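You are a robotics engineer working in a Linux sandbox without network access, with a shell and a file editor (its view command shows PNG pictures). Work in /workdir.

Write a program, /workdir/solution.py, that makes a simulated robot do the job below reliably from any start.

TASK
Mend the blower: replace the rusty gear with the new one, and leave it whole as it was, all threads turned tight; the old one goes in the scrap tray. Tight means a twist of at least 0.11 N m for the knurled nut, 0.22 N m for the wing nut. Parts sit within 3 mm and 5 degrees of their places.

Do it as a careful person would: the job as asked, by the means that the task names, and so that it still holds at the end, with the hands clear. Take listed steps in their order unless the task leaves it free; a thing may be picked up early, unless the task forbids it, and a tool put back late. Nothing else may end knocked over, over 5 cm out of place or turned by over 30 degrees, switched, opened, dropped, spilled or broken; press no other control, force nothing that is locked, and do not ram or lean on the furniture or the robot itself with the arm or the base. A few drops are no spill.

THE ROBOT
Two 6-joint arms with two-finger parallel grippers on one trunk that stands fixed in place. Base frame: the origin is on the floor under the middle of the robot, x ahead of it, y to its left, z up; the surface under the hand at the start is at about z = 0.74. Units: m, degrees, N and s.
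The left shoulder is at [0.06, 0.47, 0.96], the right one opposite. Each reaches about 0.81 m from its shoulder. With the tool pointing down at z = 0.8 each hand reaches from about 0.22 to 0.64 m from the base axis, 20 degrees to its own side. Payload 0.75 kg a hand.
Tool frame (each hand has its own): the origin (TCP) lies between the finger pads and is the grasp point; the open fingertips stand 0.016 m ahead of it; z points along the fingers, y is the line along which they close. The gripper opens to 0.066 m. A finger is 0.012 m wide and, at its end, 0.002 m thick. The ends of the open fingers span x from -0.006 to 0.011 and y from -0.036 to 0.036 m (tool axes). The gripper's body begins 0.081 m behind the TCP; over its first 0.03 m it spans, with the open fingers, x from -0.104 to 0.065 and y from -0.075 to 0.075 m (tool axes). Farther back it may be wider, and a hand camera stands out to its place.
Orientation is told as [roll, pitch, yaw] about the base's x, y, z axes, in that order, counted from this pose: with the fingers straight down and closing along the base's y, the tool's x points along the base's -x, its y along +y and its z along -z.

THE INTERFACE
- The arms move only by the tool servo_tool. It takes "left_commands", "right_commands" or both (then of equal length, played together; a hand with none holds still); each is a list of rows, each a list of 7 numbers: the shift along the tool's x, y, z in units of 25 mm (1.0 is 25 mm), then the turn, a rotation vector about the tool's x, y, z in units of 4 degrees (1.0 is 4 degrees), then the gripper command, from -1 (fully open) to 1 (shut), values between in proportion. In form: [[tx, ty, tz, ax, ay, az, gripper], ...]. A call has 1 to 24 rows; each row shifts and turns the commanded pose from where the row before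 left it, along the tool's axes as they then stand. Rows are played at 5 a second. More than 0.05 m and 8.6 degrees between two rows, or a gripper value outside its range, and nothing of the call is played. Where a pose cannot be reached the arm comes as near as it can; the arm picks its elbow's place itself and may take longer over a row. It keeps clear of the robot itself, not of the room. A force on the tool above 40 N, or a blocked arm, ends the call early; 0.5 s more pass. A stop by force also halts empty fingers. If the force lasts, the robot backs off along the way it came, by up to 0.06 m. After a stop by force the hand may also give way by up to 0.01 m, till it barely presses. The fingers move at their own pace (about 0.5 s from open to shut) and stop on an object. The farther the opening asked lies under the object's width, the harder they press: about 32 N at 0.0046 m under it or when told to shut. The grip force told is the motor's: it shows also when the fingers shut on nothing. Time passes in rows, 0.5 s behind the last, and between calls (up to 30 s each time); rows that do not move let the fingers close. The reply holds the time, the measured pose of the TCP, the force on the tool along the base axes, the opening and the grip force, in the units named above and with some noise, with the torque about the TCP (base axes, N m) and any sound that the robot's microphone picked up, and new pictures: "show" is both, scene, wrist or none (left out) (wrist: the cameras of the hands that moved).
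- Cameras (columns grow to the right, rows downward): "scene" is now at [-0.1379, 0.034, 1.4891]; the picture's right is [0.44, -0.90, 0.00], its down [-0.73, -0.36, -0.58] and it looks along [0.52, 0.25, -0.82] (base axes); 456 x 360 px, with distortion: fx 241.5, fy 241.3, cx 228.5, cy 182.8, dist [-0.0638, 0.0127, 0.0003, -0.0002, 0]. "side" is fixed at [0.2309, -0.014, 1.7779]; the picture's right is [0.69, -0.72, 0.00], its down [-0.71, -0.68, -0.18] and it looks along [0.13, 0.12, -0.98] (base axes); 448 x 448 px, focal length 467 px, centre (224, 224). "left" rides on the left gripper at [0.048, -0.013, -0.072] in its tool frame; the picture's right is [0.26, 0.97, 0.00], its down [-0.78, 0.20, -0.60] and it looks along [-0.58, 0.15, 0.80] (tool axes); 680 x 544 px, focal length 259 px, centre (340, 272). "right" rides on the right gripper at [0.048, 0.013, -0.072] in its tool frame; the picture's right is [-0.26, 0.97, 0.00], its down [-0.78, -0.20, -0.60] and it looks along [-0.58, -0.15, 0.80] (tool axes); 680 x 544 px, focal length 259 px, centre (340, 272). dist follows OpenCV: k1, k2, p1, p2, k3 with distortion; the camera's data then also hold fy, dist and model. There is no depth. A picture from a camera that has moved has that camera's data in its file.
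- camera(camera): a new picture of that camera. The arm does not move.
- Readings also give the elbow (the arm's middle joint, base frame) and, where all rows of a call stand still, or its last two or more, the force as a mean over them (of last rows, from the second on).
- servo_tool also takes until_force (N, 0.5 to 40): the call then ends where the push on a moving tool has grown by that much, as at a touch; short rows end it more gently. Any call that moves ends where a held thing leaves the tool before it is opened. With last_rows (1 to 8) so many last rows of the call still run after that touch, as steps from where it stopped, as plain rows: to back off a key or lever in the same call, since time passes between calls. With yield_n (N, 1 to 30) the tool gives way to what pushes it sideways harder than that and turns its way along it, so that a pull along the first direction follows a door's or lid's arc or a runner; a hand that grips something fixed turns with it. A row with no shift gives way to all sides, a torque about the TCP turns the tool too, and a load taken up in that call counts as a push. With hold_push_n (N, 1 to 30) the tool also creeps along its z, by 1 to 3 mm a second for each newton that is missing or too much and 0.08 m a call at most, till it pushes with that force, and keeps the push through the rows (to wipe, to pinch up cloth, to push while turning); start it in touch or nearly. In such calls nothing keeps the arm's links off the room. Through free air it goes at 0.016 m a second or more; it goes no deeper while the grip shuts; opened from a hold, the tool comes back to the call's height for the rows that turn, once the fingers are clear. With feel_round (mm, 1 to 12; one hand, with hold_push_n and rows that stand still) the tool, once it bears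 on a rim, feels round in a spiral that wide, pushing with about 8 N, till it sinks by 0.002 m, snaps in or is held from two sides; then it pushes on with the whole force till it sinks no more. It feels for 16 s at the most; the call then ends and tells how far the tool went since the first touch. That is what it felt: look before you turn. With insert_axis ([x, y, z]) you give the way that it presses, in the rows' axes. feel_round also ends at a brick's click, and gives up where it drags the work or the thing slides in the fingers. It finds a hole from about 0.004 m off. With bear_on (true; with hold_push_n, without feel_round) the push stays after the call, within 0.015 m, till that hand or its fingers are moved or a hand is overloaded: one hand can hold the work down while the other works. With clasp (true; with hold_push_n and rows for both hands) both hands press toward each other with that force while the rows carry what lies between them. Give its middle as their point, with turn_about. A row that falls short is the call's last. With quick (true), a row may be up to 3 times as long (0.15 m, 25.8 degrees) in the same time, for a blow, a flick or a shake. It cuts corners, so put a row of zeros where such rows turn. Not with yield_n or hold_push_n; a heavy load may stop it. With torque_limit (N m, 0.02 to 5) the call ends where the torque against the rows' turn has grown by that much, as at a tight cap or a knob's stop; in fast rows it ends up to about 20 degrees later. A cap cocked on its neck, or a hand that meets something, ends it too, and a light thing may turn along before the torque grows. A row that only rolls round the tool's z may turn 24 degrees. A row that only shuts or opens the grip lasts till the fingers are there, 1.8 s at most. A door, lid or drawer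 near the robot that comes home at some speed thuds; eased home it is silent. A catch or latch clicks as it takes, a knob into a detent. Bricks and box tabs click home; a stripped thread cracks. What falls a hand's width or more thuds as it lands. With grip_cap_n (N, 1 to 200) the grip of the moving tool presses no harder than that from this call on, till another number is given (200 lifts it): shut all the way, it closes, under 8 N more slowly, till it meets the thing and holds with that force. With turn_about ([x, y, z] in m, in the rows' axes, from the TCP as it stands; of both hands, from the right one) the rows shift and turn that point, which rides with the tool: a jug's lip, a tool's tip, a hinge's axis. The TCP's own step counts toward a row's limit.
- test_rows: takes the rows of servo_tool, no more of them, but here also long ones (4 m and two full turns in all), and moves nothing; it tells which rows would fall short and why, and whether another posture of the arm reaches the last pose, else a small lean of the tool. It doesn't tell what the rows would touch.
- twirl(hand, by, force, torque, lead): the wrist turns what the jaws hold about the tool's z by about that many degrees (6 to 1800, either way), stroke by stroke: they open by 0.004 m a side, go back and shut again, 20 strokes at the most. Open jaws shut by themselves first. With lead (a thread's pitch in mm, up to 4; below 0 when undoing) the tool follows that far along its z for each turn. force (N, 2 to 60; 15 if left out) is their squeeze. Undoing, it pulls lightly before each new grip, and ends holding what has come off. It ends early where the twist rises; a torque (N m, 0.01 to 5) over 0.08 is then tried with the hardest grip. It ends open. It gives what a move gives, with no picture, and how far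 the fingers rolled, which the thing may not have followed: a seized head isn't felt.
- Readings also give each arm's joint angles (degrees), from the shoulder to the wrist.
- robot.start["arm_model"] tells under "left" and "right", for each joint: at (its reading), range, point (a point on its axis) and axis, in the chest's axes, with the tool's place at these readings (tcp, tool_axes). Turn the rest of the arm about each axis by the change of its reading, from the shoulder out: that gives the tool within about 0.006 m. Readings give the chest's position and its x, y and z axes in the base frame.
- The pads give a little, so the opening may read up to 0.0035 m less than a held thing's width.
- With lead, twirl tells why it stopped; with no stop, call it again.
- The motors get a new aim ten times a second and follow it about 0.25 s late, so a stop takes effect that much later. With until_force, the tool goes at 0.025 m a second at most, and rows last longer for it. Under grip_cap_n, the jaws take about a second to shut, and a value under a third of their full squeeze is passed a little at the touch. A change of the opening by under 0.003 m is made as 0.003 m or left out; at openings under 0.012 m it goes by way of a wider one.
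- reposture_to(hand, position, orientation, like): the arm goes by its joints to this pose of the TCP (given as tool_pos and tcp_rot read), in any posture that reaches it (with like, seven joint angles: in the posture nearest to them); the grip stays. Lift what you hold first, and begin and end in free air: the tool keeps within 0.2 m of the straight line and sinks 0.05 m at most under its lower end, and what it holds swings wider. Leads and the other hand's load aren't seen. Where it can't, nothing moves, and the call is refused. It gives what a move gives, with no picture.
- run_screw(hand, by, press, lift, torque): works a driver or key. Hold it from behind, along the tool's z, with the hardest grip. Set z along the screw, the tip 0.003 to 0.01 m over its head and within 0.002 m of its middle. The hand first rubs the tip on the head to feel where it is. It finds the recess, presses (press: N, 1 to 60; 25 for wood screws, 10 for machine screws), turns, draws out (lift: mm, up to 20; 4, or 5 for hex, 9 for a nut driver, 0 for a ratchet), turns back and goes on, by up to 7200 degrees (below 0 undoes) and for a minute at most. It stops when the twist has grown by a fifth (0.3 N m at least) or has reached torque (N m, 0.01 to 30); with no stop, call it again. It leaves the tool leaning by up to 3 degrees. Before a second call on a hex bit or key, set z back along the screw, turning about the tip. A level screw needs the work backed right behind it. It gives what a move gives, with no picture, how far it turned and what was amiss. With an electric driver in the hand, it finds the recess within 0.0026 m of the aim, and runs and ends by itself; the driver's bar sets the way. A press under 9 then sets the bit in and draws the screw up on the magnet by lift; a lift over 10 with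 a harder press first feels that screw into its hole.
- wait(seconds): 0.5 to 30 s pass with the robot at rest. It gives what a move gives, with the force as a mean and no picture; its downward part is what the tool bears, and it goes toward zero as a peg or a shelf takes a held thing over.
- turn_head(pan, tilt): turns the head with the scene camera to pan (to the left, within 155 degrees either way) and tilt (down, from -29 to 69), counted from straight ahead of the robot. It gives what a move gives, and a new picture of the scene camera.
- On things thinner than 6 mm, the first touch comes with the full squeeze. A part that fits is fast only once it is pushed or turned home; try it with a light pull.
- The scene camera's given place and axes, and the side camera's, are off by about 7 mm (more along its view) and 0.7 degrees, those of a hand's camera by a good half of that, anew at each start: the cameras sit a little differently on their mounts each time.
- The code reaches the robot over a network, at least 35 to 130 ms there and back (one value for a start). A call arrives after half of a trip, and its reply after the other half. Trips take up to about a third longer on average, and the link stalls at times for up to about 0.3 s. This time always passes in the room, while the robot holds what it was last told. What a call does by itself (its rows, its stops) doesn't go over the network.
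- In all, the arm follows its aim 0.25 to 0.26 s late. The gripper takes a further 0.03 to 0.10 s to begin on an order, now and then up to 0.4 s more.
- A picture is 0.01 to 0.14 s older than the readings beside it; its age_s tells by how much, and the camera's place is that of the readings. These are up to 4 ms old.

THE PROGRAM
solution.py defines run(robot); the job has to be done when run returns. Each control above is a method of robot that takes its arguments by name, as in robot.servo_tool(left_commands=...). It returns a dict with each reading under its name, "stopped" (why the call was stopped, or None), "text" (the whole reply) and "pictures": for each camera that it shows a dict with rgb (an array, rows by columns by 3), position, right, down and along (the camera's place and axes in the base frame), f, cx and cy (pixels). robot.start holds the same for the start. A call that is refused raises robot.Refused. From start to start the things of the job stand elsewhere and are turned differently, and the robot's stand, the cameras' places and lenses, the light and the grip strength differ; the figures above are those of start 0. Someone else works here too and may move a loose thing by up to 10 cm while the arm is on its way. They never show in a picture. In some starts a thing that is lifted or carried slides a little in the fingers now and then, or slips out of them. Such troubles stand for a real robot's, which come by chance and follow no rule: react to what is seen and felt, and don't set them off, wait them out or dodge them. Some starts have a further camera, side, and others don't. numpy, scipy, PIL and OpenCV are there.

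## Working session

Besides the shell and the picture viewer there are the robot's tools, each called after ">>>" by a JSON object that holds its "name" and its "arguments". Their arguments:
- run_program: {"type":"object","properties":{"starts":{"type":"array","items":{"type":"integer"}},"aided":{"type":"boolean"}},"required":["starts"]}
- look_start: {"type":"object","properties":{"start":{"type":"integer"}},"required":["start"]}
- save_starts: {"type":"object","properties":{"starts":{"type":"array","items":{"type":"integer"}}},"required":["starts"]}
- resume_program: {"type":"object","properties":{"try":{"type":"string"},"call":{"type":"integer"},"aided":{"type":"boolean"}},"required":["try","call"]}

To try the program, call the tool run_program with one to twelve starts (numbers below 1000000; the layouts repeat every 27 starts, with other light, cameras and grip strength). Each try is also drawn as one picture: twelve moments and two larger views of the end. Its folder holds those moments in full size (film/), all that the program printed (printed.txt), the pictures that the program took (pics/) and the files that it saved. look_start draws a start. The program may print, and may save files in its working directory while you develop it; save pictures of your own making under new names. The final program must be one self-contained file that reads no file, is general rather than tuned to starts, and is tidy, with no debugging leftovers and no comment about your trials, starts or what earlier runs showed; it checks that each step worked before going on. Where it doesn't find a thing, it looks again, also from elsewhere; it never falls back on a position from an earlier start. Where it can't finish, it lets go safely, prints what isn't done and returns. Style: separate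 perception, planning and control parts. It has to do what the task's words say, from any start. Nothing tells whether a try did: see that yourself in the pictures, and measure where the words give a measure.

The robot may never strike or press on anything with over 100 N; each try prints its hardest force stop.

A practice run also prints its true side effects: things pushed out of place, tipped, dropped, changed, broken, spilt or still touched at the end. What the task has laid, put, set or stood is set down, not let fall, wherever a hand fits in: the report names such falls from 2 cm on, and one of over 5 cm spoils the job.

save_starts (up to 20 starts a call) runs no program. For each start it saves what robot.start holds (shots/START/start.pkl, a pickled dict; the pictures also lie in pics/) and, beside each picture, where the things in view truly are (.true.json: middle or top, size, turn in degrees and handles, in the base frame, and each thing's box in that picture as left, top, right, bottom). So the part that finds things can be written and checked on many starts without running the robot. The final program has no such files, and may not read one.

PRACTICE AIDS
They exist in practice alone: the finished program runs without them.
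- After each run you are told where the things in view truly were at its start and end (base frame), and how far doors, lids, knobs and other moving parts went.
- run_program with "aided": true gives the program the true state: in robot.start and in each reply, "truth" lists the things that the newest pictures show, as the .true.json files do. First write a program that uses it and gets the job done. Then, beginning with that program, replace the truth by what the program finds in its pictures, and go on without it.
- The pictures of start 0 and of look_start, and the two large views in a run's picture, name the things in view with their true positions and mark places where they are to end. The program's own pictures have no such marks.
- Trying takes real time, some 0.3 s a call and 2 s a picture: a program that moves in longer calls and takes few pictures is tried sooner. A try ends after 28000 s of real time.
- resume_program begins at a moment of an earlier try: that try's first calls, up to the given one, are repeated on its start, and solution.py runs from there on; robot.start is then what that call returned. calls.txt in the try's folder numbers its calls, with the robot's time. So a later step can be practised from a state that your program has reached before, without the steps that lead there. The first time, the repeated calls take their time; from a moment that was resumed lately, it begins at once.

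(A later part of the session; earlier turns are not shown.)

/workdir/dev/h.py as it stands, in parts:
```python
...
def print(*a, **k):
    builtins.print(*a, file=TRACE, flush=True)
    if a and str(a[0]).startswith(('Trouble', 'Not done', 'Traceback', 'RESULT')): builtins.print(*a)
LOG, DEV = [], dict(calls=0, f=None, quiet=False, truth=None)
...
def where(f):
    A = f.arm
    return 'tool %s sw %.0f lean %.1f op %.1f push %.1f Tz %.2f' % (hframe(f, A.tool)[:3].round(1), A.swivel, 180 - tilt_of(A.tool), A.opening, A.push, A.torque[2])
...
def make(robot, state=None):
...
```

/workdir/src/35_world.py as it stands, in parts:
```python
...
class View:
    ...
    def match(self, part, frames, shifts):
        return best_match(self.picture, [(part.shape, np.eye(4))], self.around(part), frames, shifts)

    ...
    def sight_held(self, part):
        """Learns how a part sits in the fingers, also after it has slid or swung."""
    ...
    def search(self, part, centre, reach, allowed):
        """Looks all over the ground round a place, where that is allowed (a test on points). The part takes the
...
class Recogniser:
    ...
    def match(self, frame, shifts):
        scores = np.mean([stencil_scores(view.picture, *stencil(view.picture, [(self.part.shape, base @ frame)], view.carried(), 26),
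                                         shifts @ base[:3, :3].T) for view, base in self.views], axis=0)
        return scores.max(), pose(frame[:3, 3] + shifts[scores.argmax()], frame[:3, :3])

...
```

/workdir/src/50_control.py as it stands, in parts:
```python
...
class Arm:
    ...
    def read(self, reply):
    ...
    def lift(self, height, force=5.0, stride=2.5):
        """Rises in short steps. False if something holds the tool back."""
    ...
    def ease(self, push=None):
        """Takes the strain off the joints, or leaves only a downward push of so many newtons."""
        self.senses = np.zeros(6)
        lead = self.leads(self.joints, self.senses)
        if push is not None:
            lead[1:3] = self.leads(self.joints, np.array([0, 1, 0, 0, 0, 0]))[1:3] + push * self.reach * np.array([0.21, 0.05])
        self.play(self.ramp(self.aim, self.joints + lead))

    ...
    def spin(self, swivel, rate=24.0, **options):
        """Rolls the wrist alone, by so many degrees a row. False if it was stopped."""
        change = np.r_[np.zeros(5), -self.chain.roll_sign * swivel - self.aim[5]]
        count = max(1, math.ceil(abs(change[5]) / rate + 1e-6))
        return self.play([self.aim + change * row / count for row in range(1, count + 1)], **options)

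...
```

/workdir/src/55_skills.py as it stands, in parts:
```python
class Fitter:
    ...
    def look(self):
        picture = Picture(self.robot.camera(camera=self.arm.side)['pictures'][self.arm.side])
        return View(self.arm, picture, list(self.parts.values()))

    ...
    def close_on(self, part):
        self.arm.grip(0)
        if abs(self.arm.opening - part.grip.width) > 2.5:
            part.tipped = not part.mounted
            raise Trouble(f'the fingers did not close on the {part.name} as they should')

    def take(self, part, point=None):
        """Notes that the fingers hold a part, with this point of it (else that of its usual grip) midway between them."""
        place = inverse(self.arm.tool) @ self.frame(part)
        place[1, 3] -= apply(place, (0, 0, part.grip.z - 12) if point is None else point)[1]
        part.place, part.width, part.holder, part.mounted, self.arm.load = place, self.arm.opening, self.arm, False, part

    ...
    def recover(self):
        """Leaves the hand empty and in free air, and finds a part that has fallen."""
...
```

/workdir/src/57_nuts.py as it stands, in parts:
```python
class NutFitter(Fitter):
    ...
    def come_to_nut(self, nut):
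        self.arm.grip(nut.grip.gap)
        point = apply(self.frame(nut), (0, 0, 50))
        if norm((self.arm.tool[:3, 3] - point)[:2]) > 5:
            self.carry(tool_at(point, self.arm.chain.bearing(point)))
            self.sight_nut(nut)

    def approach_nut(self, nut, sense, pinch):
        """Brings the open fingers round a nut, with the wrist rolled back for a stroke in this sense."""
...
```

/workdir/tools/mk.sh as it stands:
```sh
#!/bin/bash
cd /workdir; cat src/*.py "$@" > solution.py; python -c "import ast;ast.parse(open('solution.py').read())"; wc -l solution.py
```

View /workdir/out/a.png

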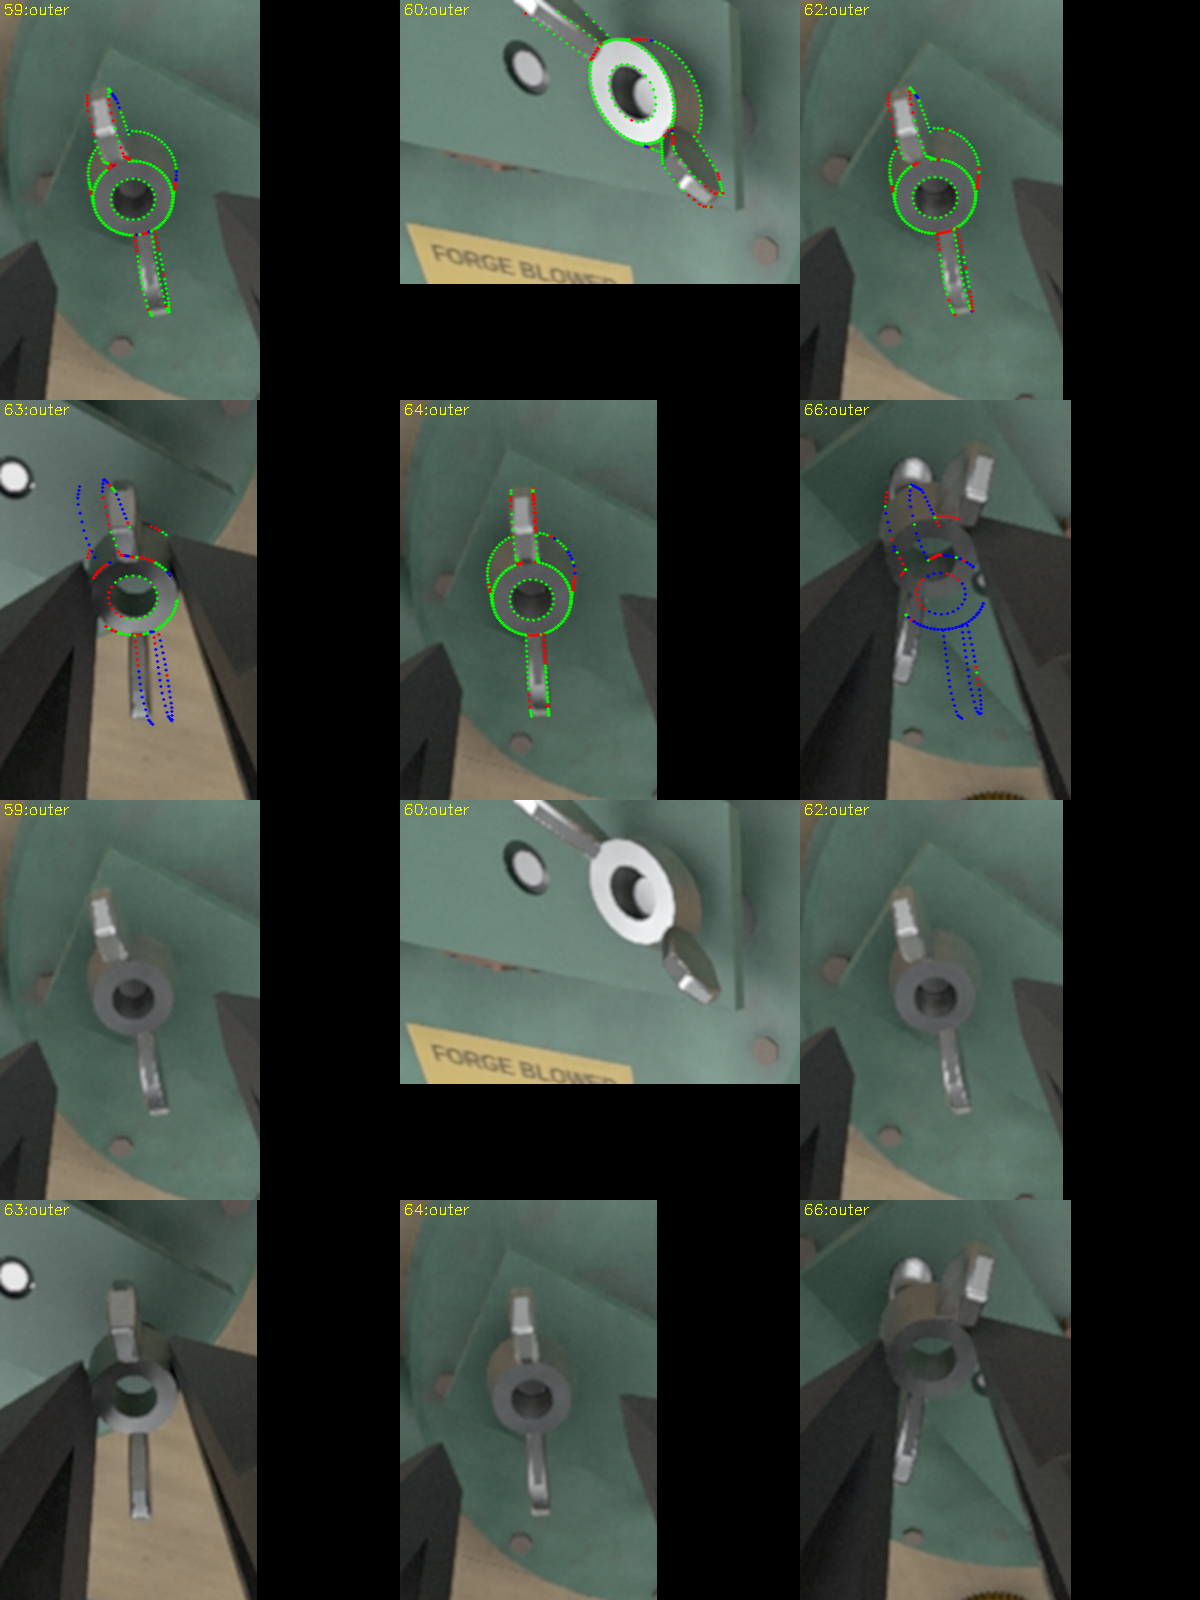

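```bash
cd /workdir; cat src/35_world.py; cat > dev/x1.py <<'E'
@guarded
def run(robot):
    f = make(robot, '/workdir/runs/057_start2/t03.state'); job = DEV['job']
    nut = f.parts['inner']; A = f.arm
    f.recover()
    f.come_to_nut(nut)
    f.approach_nut(nut, 1, True); f.close_on(nut); A.ease()
    print('ccw test'); 
    for i in range(6):
        A.spin(A.swivel + 6); print('  ', where(f))
    A.spin(A.swivel - 36); A.ease()
    f.take(nut)
    print('RESULT lift', A.lift(10, 4, 1.5), where(f), f.look().sight_held(nut))
E
tools/mk.sh dev/h.py dev/x1.py
```

```text
# How high on a part's axis the tool's origin goes, the opening that holds it, and the opening to come with.
Grip = namedtuple('Grip', 'z width gap')

# A place at which a fallen part can be pinched: a point in it, the line along which the jaws close, and the opening.
Hold = namedtuple('Hold', 'point line width')


class Part:
    """A thing of the job. Its place is in the tool's frame while held, in the housing's while mounted,
    and else in the base frame; None until it has been seen. Its gates are the heights at which it meets a
    pin on its way down to its seat, and it looks the same after a turn by its period (0: by any angle).
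    A nut has the twist (N m) that counts as tight, and the angle by which it has been unwound.
    A part is tipped while it may lie in another way than upright; its rests are the turns that lead to such ways."""

    def __init__(self, name, shape, grip=None, seat=None, gates=(), period=0, teeth=0, tight=0.0, rests=(), holds=()):
        self.name, self.shapes, self.grip, self.seat, self.gates = name, [shape(False), shape(True)], grip, seat, gates
        self.period, self.teeth, self.tight, self.rests, self.holds = period, teeth, tight, [(0, 0, 0), *rests], holds
        self.place, self.mounted, self.holder, self.tipped = seat, seat is not None, None, False
        self.unwound, self.width = 0.0, 0.0
        self.radius = np.linalg.norm(self.shape.corners[:, :2], axis=1).max()
        self.middle = (self.shape.corners.min(axis=0) + self.shape.corners.max(axis=0)) / 2

    @property
    def shape(self):
        return self.shapes[int(self.tipped)]

    def frame(self, calibration):
        """Its pose in the base frame."""
        if self.holder:
            return self.holder.tool @ self.place
        return calibration.housing @ self.place if self.mounted else self.place

    def resting(self, rotation):
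        """Its pose, so turned, on level ground with its middle over the origin."""
        return pose((*-(rotation @ self.middle)[:2], -(self.shape.corners @ rotation[2]).min()), rotation)

    def lying(self, point, step):
        """For each way in which it may rest, its poses at a point of the ground, at turns so far apart."""
        for rest in self.rests if self.tipped else self.rests[:1]:
            period = 360 if rest[0] % 180 or rest[1] else self.period if self.period > 90 else 1
            yield [upright(*point, yaw) @ self.resting(turn(rest))
                   for yaw in range(0, period, step * (1 if self.period >= 180 and not self.tight else 2))]


def job_parts():
    along_x, along_y, along_z = np.eye(3)
    gear = dict(grip=Grip(38, 15, 30), seat=upright(GEAR_X, 0, 52), gates=[PIN_TOP], teeth=36,
                rests=[(16, 0, 0), (105, 0, 0), (127, 0, 0), (180, 0, 0)],
                holds=[Hold((0, 0, 27), along_y, 15), Hold((0, 0, 4), along_y, 56.5)])
    parts = {
        'knurl': Part('knurled nut', knurled_nut_shape, Grip(19, 28.7, 42), upright(POST_X, 0, 131), [POST_TOP],
                      tight=0.11, rests=[(90, 0, 0), (180, 0, 0)], holds=[Hold((0, 0, 8.5), along_y, 29)]),
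        'crank': Part('crank', crank_shape, Grip(18, 31.4, 42), upright(POST_X, 0, HUB_TOP, -90), [POST_TOP, SQUARE_TOP],
                      360, rests=[(87, 0, 0), (-87, 0, 0), (0, 206, 0)],
                      holds=[Hold((0, 0, 7), along_y, 31.4), Hold((78.5, 0, 42), along_x, 22), Hold((78.5, 0, 42), along_y, 22),
                             Hold((35, 0, 4), along_y, 15), Hold((35, 0, 4), along_z, 7.8)]),
        'bridge': Part('gear bridge', bridge_shape, Grip(17.3, 37.4, 54), upright(BRIDGE_X, 0, 86),
                       [POST_TOP, SQUARE_TOP, HUB_TOP, STUD_TOP, PIN_TOP], 360,
                       rests=[(90, 0, 0), (0, 16, 0), (0, -16, 0)],
                       holds=[Hold((x, 0, 4), line, width) for x in (0, -20, 20, -45, 45)
                              for line, width in ((along_y, 37.4), (along_z, 8))]),
        'wheel': Part('crank wheel', wheel_shape, Grip(62, 23.4, 40), upright(POST_X, 0, 62), [POST_TOP], 90, 40,
                      rests=[(14, 0, 0), (108, 0, 0), (180, 0, 0)],
                      holds=[Hold((0, 0, 50), along_y, 23.4), Hold((0, 0, 32), along_y, 23.4)]),
        'rusty': Part('rusty gear', partial(gear_shape, 'rust'), **gear),
        'new': Part('new gear', partial(gear_shape, 'brass'), **gear),
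        'tray': Part('scrap tray', tray_shape, period=180),
    }
    for key, x in zip(('inner', 'outer'), STUD_XS):
        parts[key] = Part(f'{key} wing nut', wing_nut_shape, Grip(19.5, 16.7, 30), upright(x, 0, 94), [STUD_TOP], 180,
                          tight=0.22, rests=[(16, 0, 0), (101, 0, 0), (114, 0, 0)],
                          holds=[Hold((0, 0, 8), along_y, 16.7), Hold((0, 0, 18.5), along_x, 44)])
    parts['new'].place, parts['new'].mounted = None, False
    return parts


class View:
    """A hand camera's picture, with the poses (in the camera's frame) at which things should appear."""

    def __init__(self, arm, picture, parts):
        self.arm, self.picture, self.parts = arm, picture, parts
        self.joints, self.opening, self.calibration = arm.joints, arm.opening, arm.calibration

    @property
    def tool(self):
        return inverse(self.calibration.mount)

    @property
    def base(self):
        return self.tool @ inverse(self.calibration.tool(self.joints))

    @property
    def housing(self):
        return self.base @ self.calibration.housing

    def carrier(self, part):
        return self.tool if part.holder else self.housing if part.mounted else self.base

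    def carried(self):
        fingers = [(FINGER_SCREENS[side], self.tool @ pose((0, side * self.opening / 2, 0))) for side in (-1, 1)]
        return fingers + [(part.shape, self.tool @ part.place) for part in self.parts if part.holder is self.arm]

    def around(self, but=None):
        """Everything that is known, but for one part."""
        resting = [(part.shape, self.carrier(part) @ part.place) for part in self.parts
                   if not part.holder and part.place is not None]
        return [(shape, frame) for shape, frame in [(HOUSING, self.housing)] + resting + self.carried()
                if but is None or shape is not but.shape]

    def sight_fingers(self):
        """Learns how the camera sits on the gripper."""
        told = inverse(self.calibration.told_mount)
        _, guess = best_match(self.picture, [(finger_outline(self.opening, 0.35), np.eye(4))], [], [told],
                              lattice((12, 12, 14), 1), 70)
        fit = fit_shape(self.picture, finger_outline(self.opening), guess, spread(4, 0.3),
                        [(BACKDROP, np.eye(4))], centre=told)
        if fit.support > 0.85:
            self.calibration.saw_fingers(fit)
        return fit.support > 0.85

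    def fit_housing(self, doubt):
        expected, covariance = self.calibration.expect_housing(self.joints, doubt)
        riders = [(part.shape, part.place) for part in self.parts if part.mounted]
        guess, error = expected, math.sqrt(np.trace(covariance[:3, :3]))
        if error > 8:
            swing, reach = (48, (130, 130, 0)) if doubt > 30 else (16, (60, 60, 24))
            _, guess = best_match(self.picture, [(HOUSING, np.eye(4))] + riders, self.carried(),
                                  [expected @ upright(0, 0, 0, yaw) for yaw in range(-swing, swing + 1, 4)],
                                  lattice(reach, 3) @ expected[:3, :3].T)
        spans = (8, 6, 4, 3, 2.5, 2) if error > 2 else (4, 2.5, 2)
        return fit_shape(self.picture, HOUSING, guess, np.linalg.inv(4 * covariance), self.carried(), riders,
                         spans, expected)

    def sight_housing(self):
        """Learns from the housing's edges where it and the camera are, allowing that it may have been moved."""
        self.calibration.moved_to(self.joints)
        best, best_doubt = None, None
        for doubt in (0.1, 3, 15, 50):
            fit = self.fit_housing(doubt)
            if best is None or fit.support > best.support + 0.06:
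                best, best_doubt = fit, doubt
            if best.support > 0.76:
                break
        if best.support > 0.62:
            self.calibration.saw_housing(self.joints, best, best_doubt)
        return best.support > 0.62

    def fit_part(self, part, guess, prior):
        others = self.around(part) + [(BACKDROP, np.eye(4))] * bool(part.holder)
        phases = np.array([0, -120, 120]) / part.teeth if part.teeth else [0]
        return max((fit_shape(self.picture, part.shape, guess @ upright(0, 0, 0, phase), prior, others, spans=(5, 3, 2, 2))
                    for phase in phases), key=lambda fit: fit.length)

    def match(self, part, frames, shifts):
        return best_match(self.picture, [(part.shape, np.eye(4))], self.around(part), frames, shifts)

    def best_fit(self, part, guesses, shift, angle):
        """Fits a part from each guess, with shift and angle as the errors to expect. If the best fit is good, the
        part takes its place. Gives the share of the edges that were found then, and else 0."""
        fit = max((self.fit_part(part, guess, spread(shift, angle, guess)) for guess in guesses),
                  key=lambda fit: fit.length * fit.support)
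        colour = self.match(part, [fit.pose], np.zeros((1, 3)))[0]
        if fit.length < 25 or min(fit.support, colour) < 0.25 or fit.support + colour < 0.85:
            return 0.0
        part.place = inverse(self.carrier(part)) @ fit.pose
        if part.period == 90 and not part.holder:
            pitch = 360 / part.teeth
            part.place = part.place @ upright(0, 0, 0, pitch * round(square_angle(self.picture, fit.pose) / pitch))
        return fit.support

    def guesses(self, part, reach, turns):
        """Where a part should appear, and where its colours match best within reach and at the turns (in its own axes)."""
        guesses = [self.carrier(part) @ part.place]
        if any(reach) or len(turns) > 1:
            pivot = pose((0, 0, part.grip.z - 10)) if part.grip else np.eye(4)
            frames = [guesses[0] @ pivot @ pose(rotation=turn(vector)) @ inverse(pivot) for vector in turns]
            matched = self.match(part, frames, lattice(reach, max(1.0, max(reach) / 16)) @ guesses[0][:3, :3].T)[1]
            guesses += [matched @ pose(slide) for slide in lattice((reach[0] * (part.period == 360), 0, 0), 4)]
        return guesses

    def sight(self, part, shift, angle, reach=(0, 0, 0), turns=((0, 0, 0),)):
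        return self.best_fit(part, self.guesses(part, reach, turns), shift, angle)

    def sight_held(self, part):
        """Learns how a part sits in the fingers, also after it has slid or swung."""
        place, pads, usual = part.place, pose((3, 0, 12)), 0.5 if part.teeth else 0.7
        if self.sight(part, 1.5, 2.5) > usual:
            return True
        part.place = place
        guesses = [self.tool @ pads @ pose((slide, 0, 0), turn((0, angle, 0))) @ inverse(pads) @ place
                   for angle in range(-28, 29, 4) for slide in (0, -4, 4)]
        guesses += self.guesses(part, (8, 8, 8), [place[1, :3] * angle for angle in range(-60, 61, 5)])
        if self.best_fit(part, guesses, 1.5, 2.5) > usual - 0.25:
            return True
        part.place = place
        return False

    def sight_loose(self, part, reach=14):
        turns = [(0, 0, angle) for angle in (range(-12, 13, 3) if part.period > 90 else [0])]
        found = self.sight(part, (2, 2, 2.5), (0.6, 0.6, 4), (reach, reach, 4), turns)
        if found:
            part.place = upright(*part.place[:3, 3], yaw_of(part.place))
        return found

    def search(self, part, centre, reach, allowed):
        """Looks all over the ground round a place, where that is allowed (a test on points). The part takes the
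        best match's place if that is good."""
        base, centre = self.base, np.r_[centre[:2], TABLE_TOP]
        points = centre + lattice((reach, reach, 0), np.clip(part.radius / 7, 3, 5))
        points[:, 2] = ground(points, self.calibration.housing)
        points = points[allowed(points)]
        if not len(points):
            return False
        self.picture.blank(self.around(part), 0.25 * part.tipped)
        score, frame = best_match(self.picture, [(part.shape, np.eye(4))], [],
                                  [base @ frame for frames in part.lying(centre, 15) for frame in frames],
                                  (points - centre) @ base[:3, :3].T, 30)
        self.picture.unblank()
        if score > 0.3:
            part.place = inverse(base) @ frame
        return score > 0.3


def ground(points, housing):
    """The height of what lies under points: the blower's housing or the table."""
    return TABLE_TOP + HOUSING_TOP * (np.linalg.norm(points[..., :2] - housing[:2, 3], axis=-1) < 103)


class Recogniser:
    """Makes out from two views how a tipped part lies. A match is a score with a pose in the base frame."""

    def __init__(self, views, part):
        self.part, self.views = part, [(view, view.base) for view in views]
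        for view in views:
            view.picture.blank(view.around(part), 0.25)

    def match(self, frame, shifts):
        scores = np.mean([stencil_scores(view.picture, *stencil(view.picture, [(self.part.shape, base @ frame)], view.carried(), 26),
                                         shifts @ base[:3, :3].T) for view, base in self.views], axis=0)
        return scores.max(), pose(frame[:3, 3] + shifts[scores.argmax()], frame[:3, :3])

    def rough_matches(self, point):
        """The best match for each way of resting, and the best one that is turned well away from it."""
        reach = 28 if self.part.period == 360 else 18
        shifts = np.vstack([lattice((reach, reach, 0), reach / 6) + UP * height for height in (0, 9, 18)])
        for frames in self.part.lying(point, 10):
            matches = sorted((self.match(frame, shifts) for frame in frames), key=lambda match: -match[0])
            yield matches[0]
            yield from [match for match in matches if abs(difference(match[1], matches[0][1])[5]) > 60][:1]

    def tumble(self, match):
        """Turns the part this way and that while its colours match better."""
        middle, shifts = pose(self.part.middle), lattice((3, 3, 3), 1.5)
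        for angle in (14, 10, 6):
            for axis in np.eye(6)[3:]:
                frames = [nudged(match[1] @ middle, axis * sense * angle) @ inverse(middle) for sense in (-1, 1)]
                match = max([match] + [self.match(frame, shifts) for frame in frames], key=lambda other: other[0])
        return match

    def fit(self, frame):
        """Fits the edges in each view in turn. Gives a score, the pose, and whether both edges and colours bear it out."""
        covariance, fits = np.linalg.inv(spread(3, 8)), []
        for view, base in 2 * self.views:
            both, guess = np.kron(np.eye(2), base[:3, :3]), base @ frame
            prior = np.linalg.inv(both @ covariance @ both.T)
            if len(fits) < 2:
                guess = fit_shape(view.picture, self.part.shape, guess, prior, view.around(self.part), spans=(7, 5, 4)).pose
            fits.append(view.fit_part(self.part, guess, prior))
            frame = inverse(base) @ fits[-1].pose
            covariance = both.T @ np.linalg.inv(fits[-1].information + 0.3 * prior) @ both + np.eye(6)
        support, length, holes = np.mean([(fit.support, fit.length, fit.holes) for fit in fits[2:]], axis=0)
        colour = self.match(frame, lattice((1, 1, 1), 1))[0]
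        return support * math.sqrt(length) * colour * (1 + holes), frame, min(support, colour) > 0.3

    def recognise(self, point):
        """If the part is made out near this point of the ground, it takes that place, and is no longer tipped if it stands."""
        matches = list(self.rough_matches(point))
        least = 0.6 * max(score for score, _ in matches)
        matches = [self.match(frame, lattice((3, 3, 4.5), 1.5)) for score, frame in matches if score >= least]
        fits = [self.fit(frame) for match in matches for _, frame in (match, self.tumble(match))]
        _, frame, good = max(fits, key=lambda fit: fit[0], default=(0, None, False))
        if not good:
            return False
        self.part.tipped = tilt_of(frame) > 10 or frame[2, 3] > TABLE_TOP + 6
        self.part.place = frame if self.part.tipped else upright(*frame[:3, 3], yaw_of(frame))
        return True


def spot(picture, bodies, period, step, known=()):
    """A rough pose on the table of these bodies, from the head camera, apart from known ones; None if not seen."""
    camera = inverse(picture.told)
    picture.blank([(shape, camera @ frame) for shape, frame in known])
    frames = [camera @ upright(420, 0, TABLE_TOP, yaw) for yaw in range(0, period or 1, 12)]
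    score, frame = best_match(picture, bodies, [], frames, lattice((250, 650, 0), step) @ camera[:3, :3].T)
    return picture.told @ frame if score > 0.3 else None


class TableMap:
    """Where the table has been seen to be bare, and where the standing leaflet covers it."""

    STEP, CORNER = 10.0, np.array([150.0, -800.0])

    def __init__(self):
        self.bare, self.leaflet = np.zeros((2, 70, 161), bool)
        self.points = at_height(np.argwhere(~self.bare) * self.STEP + self.CORNER, TABLE_TOP)

    def update(self, view):
        ahead = apply(view.base, self.points)
        pixels = view.picture.project(ahead)
        seen = (ahead[:, 2] > 20) & view.picture.inside(pixels, 3) & (pixels[:, 1] < 0.75 * len(view.picture.rgb))
        seen[seen] = np.isinf(cast(view.around(), np.zeros(3), unit(ahead[seen]))[0])
        seen = cv2.erode(seen.reshape(self.bare.shape).astype(np.uint8), np.ones((3, 3))) > 0
        for cells, material, least in ((self.bare, 'table', 0.25), (self.leaflet, 'paper', 0.6)):
            likeness = view.picture.shows(MATERIAL[material], ahead).reshape(cells.shape).astype(np.float32)
            cells[seen] = cv2.medianBlur(likeness, 3)[seen] > least

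    def leaflet_points(self):
        return np.vstack([self.points[self.leaflet.ravel()] + UP * height for height in (80, 160)])

    def cells(self, points):
        index = ((points[..., :2] - self.CORNER) / self.STEP).round().astype(int)
        return tuple(np.moveaxis(np.clip(index, 0, np.array(self.bare.shape) - 1), -1, 0))

    def distance(self, points):
        """How far points are from where the table has been seen to be bare."""
        return distance_transform_edt(~self.bare)[self.cells(points)] * self.STEP

    def room(self, obstacles):
        """For each cell, the distance to the nearest obstacle point or unknown ground."""
        free = np.pad(self.bare[1:-1, 1:-1], 1)
        free[self.cells(obstacles)] = False
        return distance_transform_edt(free) * self.STEP
2416 solution.py
```

>>> {"name": "resume_program", "arguments": {"try": "057_start2", "call": 426, "aided": true}}

```text
start 2: the program ran to its end; ended at 657 s after 32 calls; force stops 0; side effects: fb nut is still touched; picture: runs/058_start2/film.png
truly, at the start (base frame, m): blower housing middle [0.433, 0.096, 0.81], turned -91.0 degrees; new gear middle [0.287, 0.276, 0.757], turned -43.0 degrees; crank wheel middle [0.433, 0.156, 0.836], turned -91.0 degrees; gear bridge middle [0.433, 0.124, 0.83], turned -91.0 degrees; crank middle [0.395, 0.156, 0.886], turned 179.0 degrees; knurled nut middle [0.433, 0.156, 0.879], turned -91.0 degrees; wing nut middle [0.434, 0.202, 0.846], turned -91.0 degrees; wing nut middle [0.432, 0.046, 0.846], turned -91.0 degrees; rusty gear middle [0.433, 0.115, 0.808], turned -91.0 degrees; tray top [0.359, -0.24, 0.744], turned -87.0 degrees; scrap tray middle [0.359, -0.24, 0.754], turned -87.0 degrees
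truly, at the end (base frame, m): blower housing middle [0.433, 0.096, 0.81], turned -91.0 degrees; new gear middle [0.287, 0.276, 0.757], turned -43.0 degrees; crank wheel middle [0.433, 0.155, 0.836], turned -91.0 degrees; gear bridge middle [0.433, 0.124, 0.83], turned -91.0 degrees; crank middle [0.38, 0.376, 0.769], turned -25.0 degrees; knurled nut middle [0.427, 0.291, 0.748], turned 118.0 degrees; wing nut middle [0.434, 0.202, 0.853], turned -87.0 degrees; wing nut middle [0.432, 0.046, 0.846], turned -91.0 degrees; rusty gear middle [0.433, 0.115, 0.808], turned -91.0 degrees; tray top [0.359, -0.24, 0.744], turned -87.0 degrees; blower leaflet middle [0.777, 0.02, 0.873], turned -101.0 degrees; scrap tray middle [0.359, -0.24, 0.754], turned -87.0 degrees
Trouble: the inner wing nut slipped out of the fingers.
RESULT lift False tool [-86.8  -0.5 121.8] sw -21 lean 0.7 op 16.5 push -13.0 Tz 0.01 False
```

```bash
cd /workdir; cat runs/058_start2/trace.txt | cut -c1-200; grep -h -B1 "lift True" runs/05[0-4]*/trace.txt | grep unwound | awk '{print $2}' | sort -n | tr '\n' ' '; echo;  grep -h -B1 "lift False" runs/05[0-4]*/trace.txt | grep unwound | awk '{print $2}' | sort -n | tr '\n' ' '
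```

```text
SAVED t01 call 426 t 624.8
 recover [call 426 t 625]
    grip 0.0 sq 19.7
Trouble: the inner wing nut slipped out of the fingers.
 find_fallen inner wing nut [call 429 t 628]
   #0 housing doubt 0.1 sup 0.93 len 995 [-0.1 -0.3  0.5] [-0.1 -0.2 -0.1] cpu 0.1
   #0 inner wing nut sup 0.84 len 346 col 0.79 d [-0.1  0.1 -0.6] [ 0.2 -0.6 -2.5] at [-86.1  -0.  100.4] yaw 37.9 tilt 0.6
   #1 housing doubt 0.1 sup 0.95 len 1498 [0.3 0.2 0.4] [ 0.1 -0.1 -0. ] cpu 0.1
   #1 inner wing nut sup 0.87 len 436 col 0.81 d [0.2 0.1 0.3] [-0.   0.1 -0. ] at [-86.    0.2 100.7] yaw 37.8 tilt 0.5
   #2 housing doubt 0.1 sup 0.94 len 1328 [ 0.2 -0.1 -0.6] [-0.1 -0.1  0.1] cpu 0.0
   #2 inner wing nut sup 0.84 len 370 col 0.81 d [0.  0.2 0. ] [-0.1  0.  -0. ] at [-86.1   0.2 100.6] yaw 37.8 tilt 0.1
    lower True n=5 miss [ 0.7  0.  -0.4 -0.1] tool [-86.   -0.7 120.4] sw -15 lean 0.7 op 30.0 push 0.9 Tz 0.01
    settle True n=0 miss [ 0.7  0.  -0.4 -0. ] tool [-86.   -0.7 120.4] sw -15 lean 0.7 op 30.0 push 0.9 Tz 0.01
    grip 17.3 sq 26.9
ccw test
   tool [-86.6  -0.4 120.8] sw -10 lean 0.8 op 17.3 push -1.8 Tz -0.13
   tool [-86.6  -0.4 121. ] sw -5 lean 0.7 op 17.0 push -1.7 Tz -0.14
   tool [-86.6  -0.3 121.1] sw -0 lean 0.7 op 17.0 push -1.6 Tz -0.20
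   tool [-86.6  -0.2 121.4] sw 4 lean 0.8 op 16.8 push -1.3 Tz -0.20
   tool [-86.6  -0.2 121.5] sw 10 lean 0.8 op 16.8 push -2.0 Tz -0.14
   tool [-86.7  -0.2 121.6] sw 14 lean 0.7 op 16.5 push -1.3 Tz -0.15
    lift False tool [-86.8  -0.5 121.8] sw -21 lean 0.7 op 16.5 push -13.0 Tz 0.01
   #3 inner wing nut (held) REJECTED sup 0.44 len 213 col 0.36 d [ 0.6  0.1 -0.3] [0.4 0.3 0.2] at [-85.9   0.4 100.6] yaw 38.0 tilt 0.6
   #3 inner wing nut (held) REJECTED sup 0.44 len 213 col 0.36 d [ 0.6  0.1 -0.3] [0.4 0.3 0.2] at [-85.9   0.4 100.6] yaw 38.0 tilt 0.6
RESULT lift False tool [-86.8  -0.5 121.8] sw -21 lean 0.7 op 16.5 push -13.0 Tz 0.01 False
grep: runs/05[0-4]*/trace.txt: No such file or directory
grep: runs/05[0-4]*/trace.txt: No such file or directory
```

```bash
cd /workdir; ls runs | tr '\n' ' '; cat > dev/x1.py <<'E'
@guarded
def run(robot):
    f = make(robot, '/workdir/runs/057_start2/t03.state'); job = DEV['job']
    nut = f.parts['inner']; A = f.arm
    f.recover()
    f.come_to_nut(nut)
    f.approach_nut(nut, 1, True); f.close_on(nut); A.ease()
    print('cw test'); 
    for i in range(8):
        A.spin(A.swivel - 15); print('  ', where(f))
    print('ccw test')
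    for i in range(14):
        A.spin(A.swivel + 15); print('  ', where(f))
        if A.torque[2] < -0.3: break
    A.ease()
    f.take(nut)
    print('RESULT lift', A.lift(10, 4, 1.5), where(f), f.look().sight_held(nut))
E
tools/mk.sh dev/h.py dev/x1.py
```

```text
003_start5 004_start4 005_start2 005_start4 006_start4 007_start1 007_start2 007_start3 008_start1 008_start2 009_start4 010_start4 011_start4 012_start4 013_start4 014_start4 015_start4 016_start4 017_start4 018_start2 019_start2 020_start2 021_start4 022_start4 023_start4 024_start2 025_start4 026_start4 027_start4 028_start10 028_start4 028_start7 029_start4 030_start4 031_start4 032_start4 033_start4 034_start4 035_start4 036_start4 037_start4 038_start4 039_start4 040_start4 041_start4 042_start4 043_start4 044_start4 045_start4 046_start4 047_start4 048_start0 048_start10 048_start7 049_start10 050_start10 051_start10 052_start10 053_start10 054_start1 054_start10 054_start11 054_start12 054_start13 054_start2 054_start3 054_start4 054_start5 054_start6 054_start8 054_start9 055_start1 055_start11 055_start14 055_start15 055_start16 055_start17 055_start18 055_start19 055_start2 055_start6 055_start7 055_start9 056_start0 056_start1 056_start2 056_start3 057_start0 057_start1 057_start2 057_start3 057_start5 057_start7 058_start2 2420 solution.py
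```

>>> {"name": "resume_program", "arguments": {"try": "057_start2", "call": 426, "aided": true}}

```text
start 2: the program ran to its end; ended at 682 s after 64 calls; force stops 0; side effects: fb nut is still touched; picture: runs/059_start2/film.png
truly, at the start (base frame, m): blower housing middle [0.433, 0.096, 0.81], turned -91.0 degrees; new gear middle [0.287, 0.276, 0.757], turned -43.0 degrees; crank wheel middle [0.433, 0.156, 0.836], turned -91.0 degrees; gear bridge middle [0.433, 0.124, 0.83], turned -91.0 degrees; crank middle [0.395, 0.156, 0.886], turned 179.0 degrees; knurled nut middle [0.433, 0.156, 0.879], turned -91.0 degrees; wing nut middle [0.434, 0.202, 0.846], turned -91.0 degrees; wing nut middle [0.432, 0.046, 0.846], turned -91.0 degrees; rusty gear middle [0.433, 0.115, 0.808], turned -91.0 degrees; tray top [0.359, -0.24, 0.744], turned -87.0 degrees; scrap tray middle [0.359, -0.24, 0.754], turned -87.0 degrees
truly, at the end (base frame, m): blower housing middle [0.433, 0.096, 0.81], turned -91.0 degrees; new gear middle [0.287, 0.276, 0.757], turned -43.0 degrees; crank wheel middle [0.433, 0.155, 0.836], turned -91.0 degrees; gear bridge middle [0.433, 0.124, 0.83], turned -91.0 degrees; crank middle [0.38, 0.376, 0.769], turned -25.0 degrees; knurled nut middle [0.427, 0.291, 0.748], turned 118.0 degrees; wing nut middle [0.433, 0.202, 0.864], turned 35.0 degrees; wing nut middle [0.432, 0.046, 0.846], turned -91.0 degrees; rusty gear middle [0.433, 0.115, 0.808], turned -91.0 degrees; tray top [0.359, -0.24, 0.744], turned -87.0 degrees; blower leaflet middle [0.777, 0.02, 0.873], turned -101.0 degrees; scrap tray middle [0.359, -0.24, 0.754], turned -87.0 degrees
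Trouble: the inner wing nut slipped out of the fingers.
RESULT lift True tool [-87.   -0.7 131.4] sw 72 lean 0.2 op 17.0 push -9.8 Tz 0.01 True
```

```bash
cd /workdir; cat runs/059_start2/trace.txt | cut -c1-200 | tail -32
```

```text
   #2 housing doubt 0.1 sup 0.94 len 1333 [ 0.3  0.2 -0.1] [-0.  -0.1  0.1] cpu 0.0
   #2 inner wing nut sup 0.85 len 372 col 0.81 d [0.  0.2 0. ] [-0.1  0.   0.2] at [-86.1   0.2 100.8] yaw 38.1 tilt 0.1
    lower True n=5 miss [ 0.4 -0.7 -0.7 -0. ] tool [-86.7  -0.5 120.9] sw -15 lean 0.9 op 30.0 push 0.8 Tz 0.04
    settle False n=8 miss [ 0.4 -0.6 -0.5  0.2] tool [-86.6  -0.5 120.7] sw -15 lean 0.7 op 30.0 push -7.4 Tz -0.01
    grip 17.0 sq 26.7
cw test
   tool [-86.6  -0.4 121.3] sw -30 lean 0.8 op 17.0 push -3.8 Tz 0.05
   tool [-86.7  -0.4 121.3] sw -44 lean 0.8 op 17.0 push -3.7 Tz 0.07
   tool [-86.8  -0.4 121.2] sw -58 lean 0.7 op 17.0 push -4.0 Tz 0.04
   tool [-86.9  -0.5 121.3] sw -73 lean 0.7 op 17.0 push -4.4 Tz 0.07
   tool [-86.9  -0.7 121.3] sw -87 lean 0.6 op 17.0 push -3.8 Tz 0.06
   tool [-86.9  -0.7 121.3] sw -101 lean 0.6 op 17.0 push -2.3 Tz 0.05
   tool [-86.9  -0.7 121.4] sw -115 lean 0.6 op 17.0 push -3.2 Tz 0.06
   tool [-86.9  -0.7 121.4] sw -129 lean 0.7 op 17.0 push -3.0 Tz 0.05
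ccw test
   tool [-86.5  -0.6 121.5] sw -115 lean 0.7 op 17.0 push -4.6 Tz -0.05
   tool [-86.5  -0.6 121.5] sw -100 lean 0.8 op 17.0 push -2.5 Tz -0.01
   tool [-86.5  -0.6 121.5] sw -86 lean 0.7 op 17.0 push -3.5 Tz -0.02
   tool [-86.5  -0.6 121.6] sw -72 lean 0.8 op 17.0 push -2.6 Tz -0.02
   tool [-86.5  -0.6 121.6] sw -57 lean 0.7 op 17.0 push -3.2 Tz -0.03
   tool [-86.5  -0.6 121.6] sw -43 lean 0.7 op 17.0 push -2.3 Tz -0.01
   tool [-86.5  -0.5 121.6] sw -28 lean 0.8 op 17.0 push -4.3 Tz 0.02
   tool [-86.6  -0.6 121.6] sw -14 lean 0.7 op 17.0 push -3.8 Tz 0.00
   tool [-86.7  -0.6 121.6] sw 0 lean 0.8 op 17.0 push -3.5 Tz -0.01
   tool [-86.8  -0.6 121.6] sw 15 lean 0.7 op 17.0 push -3.5 Tz 0.01
   tool [-86.8  -0.6 121.6] sw 29 lean 0.8 op 17.0 push -3.2 Tz -0.02
   tool [-86.9  -0.5 121.6] sw 43 lean 0.8 op 17.0 push -1.4 Tz 0.01
   tool [-86.9  -0.5 121.7] sw 58 lean 0.8 op 17.0 push -1.4 Tz -0.06
   tool [-86.9  -0.7 121.9] sw 72 lean 0.8 op 17.0 push -1.6 Tz -0.01
    lift True tool [-87.   -0.7 131.4] sw 72 lean 0.2 op 17.0 push -9.8 Tz 0.01
   #3 inner wing nut (held) sup 0.88 len 284 col 0.69 d [-0.1  0.8  0.1] [-0.7 -0.5  0.1] at [-87.6  -0.2 110.2] yaw 38.1 tilt 0.8
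RESULT lift True tool [-87.   -0.7 131.4] sw 72 lean 0.2 op 17.0 push -9.8 Tz 0.01 True
```

```bash
cd /workdir; cat > /tmp/st.py <<'E'
import re,glob
rows=[]
for p in sorted(glob.glob('runs/05[4-7]*/trace.txt')):
    L=open(p).read().split('\n'); name=None; z0=None; g=None
    for i,l in enumerate(L):
        m=re.match(r' (unscrew|screw_down|start_nut) (.*) \[',l)
        if m: name=(m.group(1),m.group(2))
        m=re.search(r'settle .*tool \[(.*?)\]',l)
        if m: z0=float(m.group(1).split()[2]); g=None
        m=re.match(r'\s+grip ([\d.]+)',l)
        if m: g=float(m.group(1))
        m=re.match(r'\s+unwound (\d+) tool \[(.*?)\].*lean ([\d.]+) op ([\d.]+).* z ([\d.]+)',l)
        if m and name and name[0]=='unscrew' and g:
            nxt=L[i+1] if 'lift' in L[i+1] else (L[i+2] if 'lift' in L[i+2] and 'stopped' in L[i+1] else '')
            if int(m.group(1))>1800: rows.append((name[1][:5],int(m.group(1)),round(float(m.group(2).split()[2])-z0,1),round(float(m.group(2).split()[2])-float(m.group(5)),1),g,float(m.group(4)),float(m.group(3)),nxt.split()[1] if nxt else '-',p[5:-10]))
for k in ('knurl','inner','outer'):
    R=[r for r in rows if r[0]==k]
    print(k,'free',sorted(r[1] for r in R if r[7]=='True')); print('  not',sorted(r[1] for r in R if r[7]=='False'))
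    print('  rise',sorted(r[2] for r in R)); print('  op',sorted(r[5] for r in R))
for r in rows:
    if r[2]>2.2: print(r)
E
python /tmp/st.py; sed -n '/unscrew outer/,$p' runs/057_start0/trace.txt | cut -c1-200 | grep -vE "housing doubt" | grep -B14 "Trouble: the outer wing nut slipped"
```

```text
knurl free [2370, 2370, 2371, 2372, 2372, 2372, 2372, 2372, 2372, 2372, 2373, 2373, 2373, 2373, 2373, 2373, 2373, 2374, 2374, 2374, 2374, 2374]
  not []
  rise [0.3, 0.4, 0.4, 0.4, 0.4, 0.5, 0.5, 0.5, 0.5, 0.5, 0.6, 0.6, 0.6, 0.6, 0.6, 0.7, 0.7, 0.7, 0.7, 0.7, 0.7, 0.7, 0.7, 0.8, 0.8, 0.8, 0.8, 0.8, 0.8, 0.8, 0.8, 0.8, 0.9, 0.9, 0.9, 1.1, 1.1, 1.1, 1.2, 1.2, 1.2, 1.2, 1.3, 1.5]
  op [28.4, 28.4, 28.4, 28.4, 28.6, 28.6, 28.6, 28.6, 28.6, 28.6, 28.6, 28.6, 28.6, 28.6, 28.6, 28.6, 28.6, 28.6, 28.7, 28.7, 28.7, 28.8, 28.8, 28.8, 28.8, 28.8, 28.8, 28.8, 28.8, 28.8, 28.8, 28.8, 28.8, 28.8, 28.8, 28.8, 28.9, 28.9, 28.9, 28.9, 29.0, 29.0, 29.0, 29.0]
inner free [2176, 2181, 2186, 2194, 2198, 2199, 2201, 2203, 2203, 2208, 2212, 2213, 2218, 2219, 2252, 2254, 2256, 2258, 2323]
  not [2143]
  rise [-0.3, -0.1, -0.1, 0.0, 0.1, 0.1, 0.2, 0.2, 0.2, 0.2, 0.2, 0.3, 0.3, 0.3, 0.3, 0.4, 0.4, 0.4, 0.4, 0.5, 0.5, 0.5, 0.5, 0.5, 0.5, 0.5, 0.6, 0.7, 0.8, 0.8, 0.9, 1.0, 1.2, 1.4, 1.4, 1.4, 1.5, 1.6, 2.1, 2.2, 2.7]
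  op [16.3, 16.5, 16.5, 16.5, 16.6, 16.7, 17.0, 17.0, 17.2, 17.2, 17.2, 17.3, 17.3, 17.3, 17.3, 17.3, 17.3, 17.3, 17.4, 17.4, 17.5, 17.5, 17.6, 17.6, 17.6, 17.6, 17.7, 17.7, 17.7, 17.7, 17.7, 17.7, 17.7, 17.8, 17.8, 17.8, 17.8, 17.8, 17.8, 17.8, 26.0]
outer free [2145, 2174, 2176, 2183, 2186, 2187, 2187, 2196, 2198, 2202, 2203, 2231, 2232, 2237, 2284, 2329, 2335, 2346, 2371]
  not [2111, 2166]
  rise [-2.0, -1.9, -1.3, -1.1, -1.1, -0.7, -0.4, -0.3, 0.2, 0.3, 0.3, 0.4, 0.4, 0.4, 0.5, 0.5, 0.5, 0.6, 0.6, 0.6, 0.7, 0.7, 1.0, 1.1, 1.1, 1.1, 1.3, 1.3, 1.8, 1.9, 2.6, 2.7, 2.9, 3.4, 3.6, 3.7, 5.8, 5.9]
  op [15.1, 15.4, 16.1, 16.1, 16.1, 16.2, 16.3, 16.3, 16.5, 16.5, 16.6, 16.9, 16.9, 17.0, 17.1, 17.1, 17.2, 17.3, 17.3, 17.3, 17.4, 17.4, 17.5, 17.5, 17.6, 17.6, 17.6, 17.6, 17.7, 17.7, 17.7, 17.7, 17.7, 17.7, 17.8, 17.8, 17.8, 17.9]
('outer', 1998, 2.9, 22.3, 17.3, 16.3, 3.1, '-', '055_start19')
('outer', 2012, 3.6, 22.0, 17.4, 16.3, 8.2, '-', '055_start7')
('outer', 2371, 3.4, 22.3, 17.2, 16.1, 8.0, 'True', '055_start7')
('outer', 2174, 5.8, 24.8, 17.3, 15.1, 1.7, 'True', '057_start0')
('outer', 2196, 2.6, 22.1, 17.3, 16.2, 1.4, 'True', '057_start1')
('outer', 2007, 2.7, 21.6, 17.6, 16.5, 1.1, '-', '057_start5')
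('inner', 2199, 2.7, 21.7, 17.4, 16.3, 1.2, 'True', '057_start7')
('outer', 2111, 3.7, 22.9, 17.4, 16.1, 1.8, 'False', '057_start7')
('outer', 2335, 5.9, 24.7, 17.2, 15.4, 2.1, 'True', '057_start7')
  unwound 1779 tool [ 71.9   9.1 130.7] sw 169 lean 0.1 op 26.6 push -1.5 Tz -0.05 z 99.3
   #78 outer wing nut sup 0.80 len 393 col 0.78 d [-0.1  0.  -0.3] [ -0.   -0.  -56.3] at [70.   0.1 99. ] yaw -77.1 tilt 0.0
   #79 outer wing nut sup 0.86 len 387 col 0.76 d [ 0.1 -0.   0.1] [ 0.   0.  -0.4] at [70.  -0.1 99.3] yaw -77.5 tilt 0.0
    lower True n=4 miss [0.1 0.1 0.2 0.1] tool [ 70.   -0.2 118.6] sw -102 lean 1.0 op 29.5 push -0.1 Tz 0.00
    settle True n=0 miss [ 0.1  0.1  0.2 -0. ] tool [ 70.   -0.2 118.6] sw -102 lean 1.0 op 29.5 push -0.1 Tz 0.00
    grip 17.6 sq 32.3
  unwound 1994 tool [ 69.5   0.4 117.5] sw 169 lean 1.7 op 17.6 push -3.2 Tz -0.05 z 100.2
   #80 outer wing nut sup 0.82 len 358 col 0.78 d [-0.1 -0.1  0. ] [ 0.1 -0.  -2. ] at [ 70.1   0.1 100.2] yaw -167.9 tilt 0.1
    lower True n=5 miss [0.8 0.2 3.1 0.3] tool [ 69.8  -0.8 116.6] sw -12 lean 1.0 op 29.5 push -1.2 Tz 0.01
    settle True n=5 miss [-0.6  0.2 -0.1  0.3] tool [ 70.5   0.5 119.8] sw -12 lean 0.9 op 29.5 push -5.8 Tz -0.06
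    grip 17.3 sq 32.2
  unwound 2174 tool [ 69.5   0.6 125.6] sw 169 lean 1.7 op 15.1 push 3.9 Tz -0.06 z 100.8
    lift True tool [ 68.2   2.4 135.6] sw 169 lean 2.3 op 2.9 push -4.4 Tz -0.02
    grip 2.9 sq 32.0
Trouble: the outer wing nut slipped out of the fingers.
```

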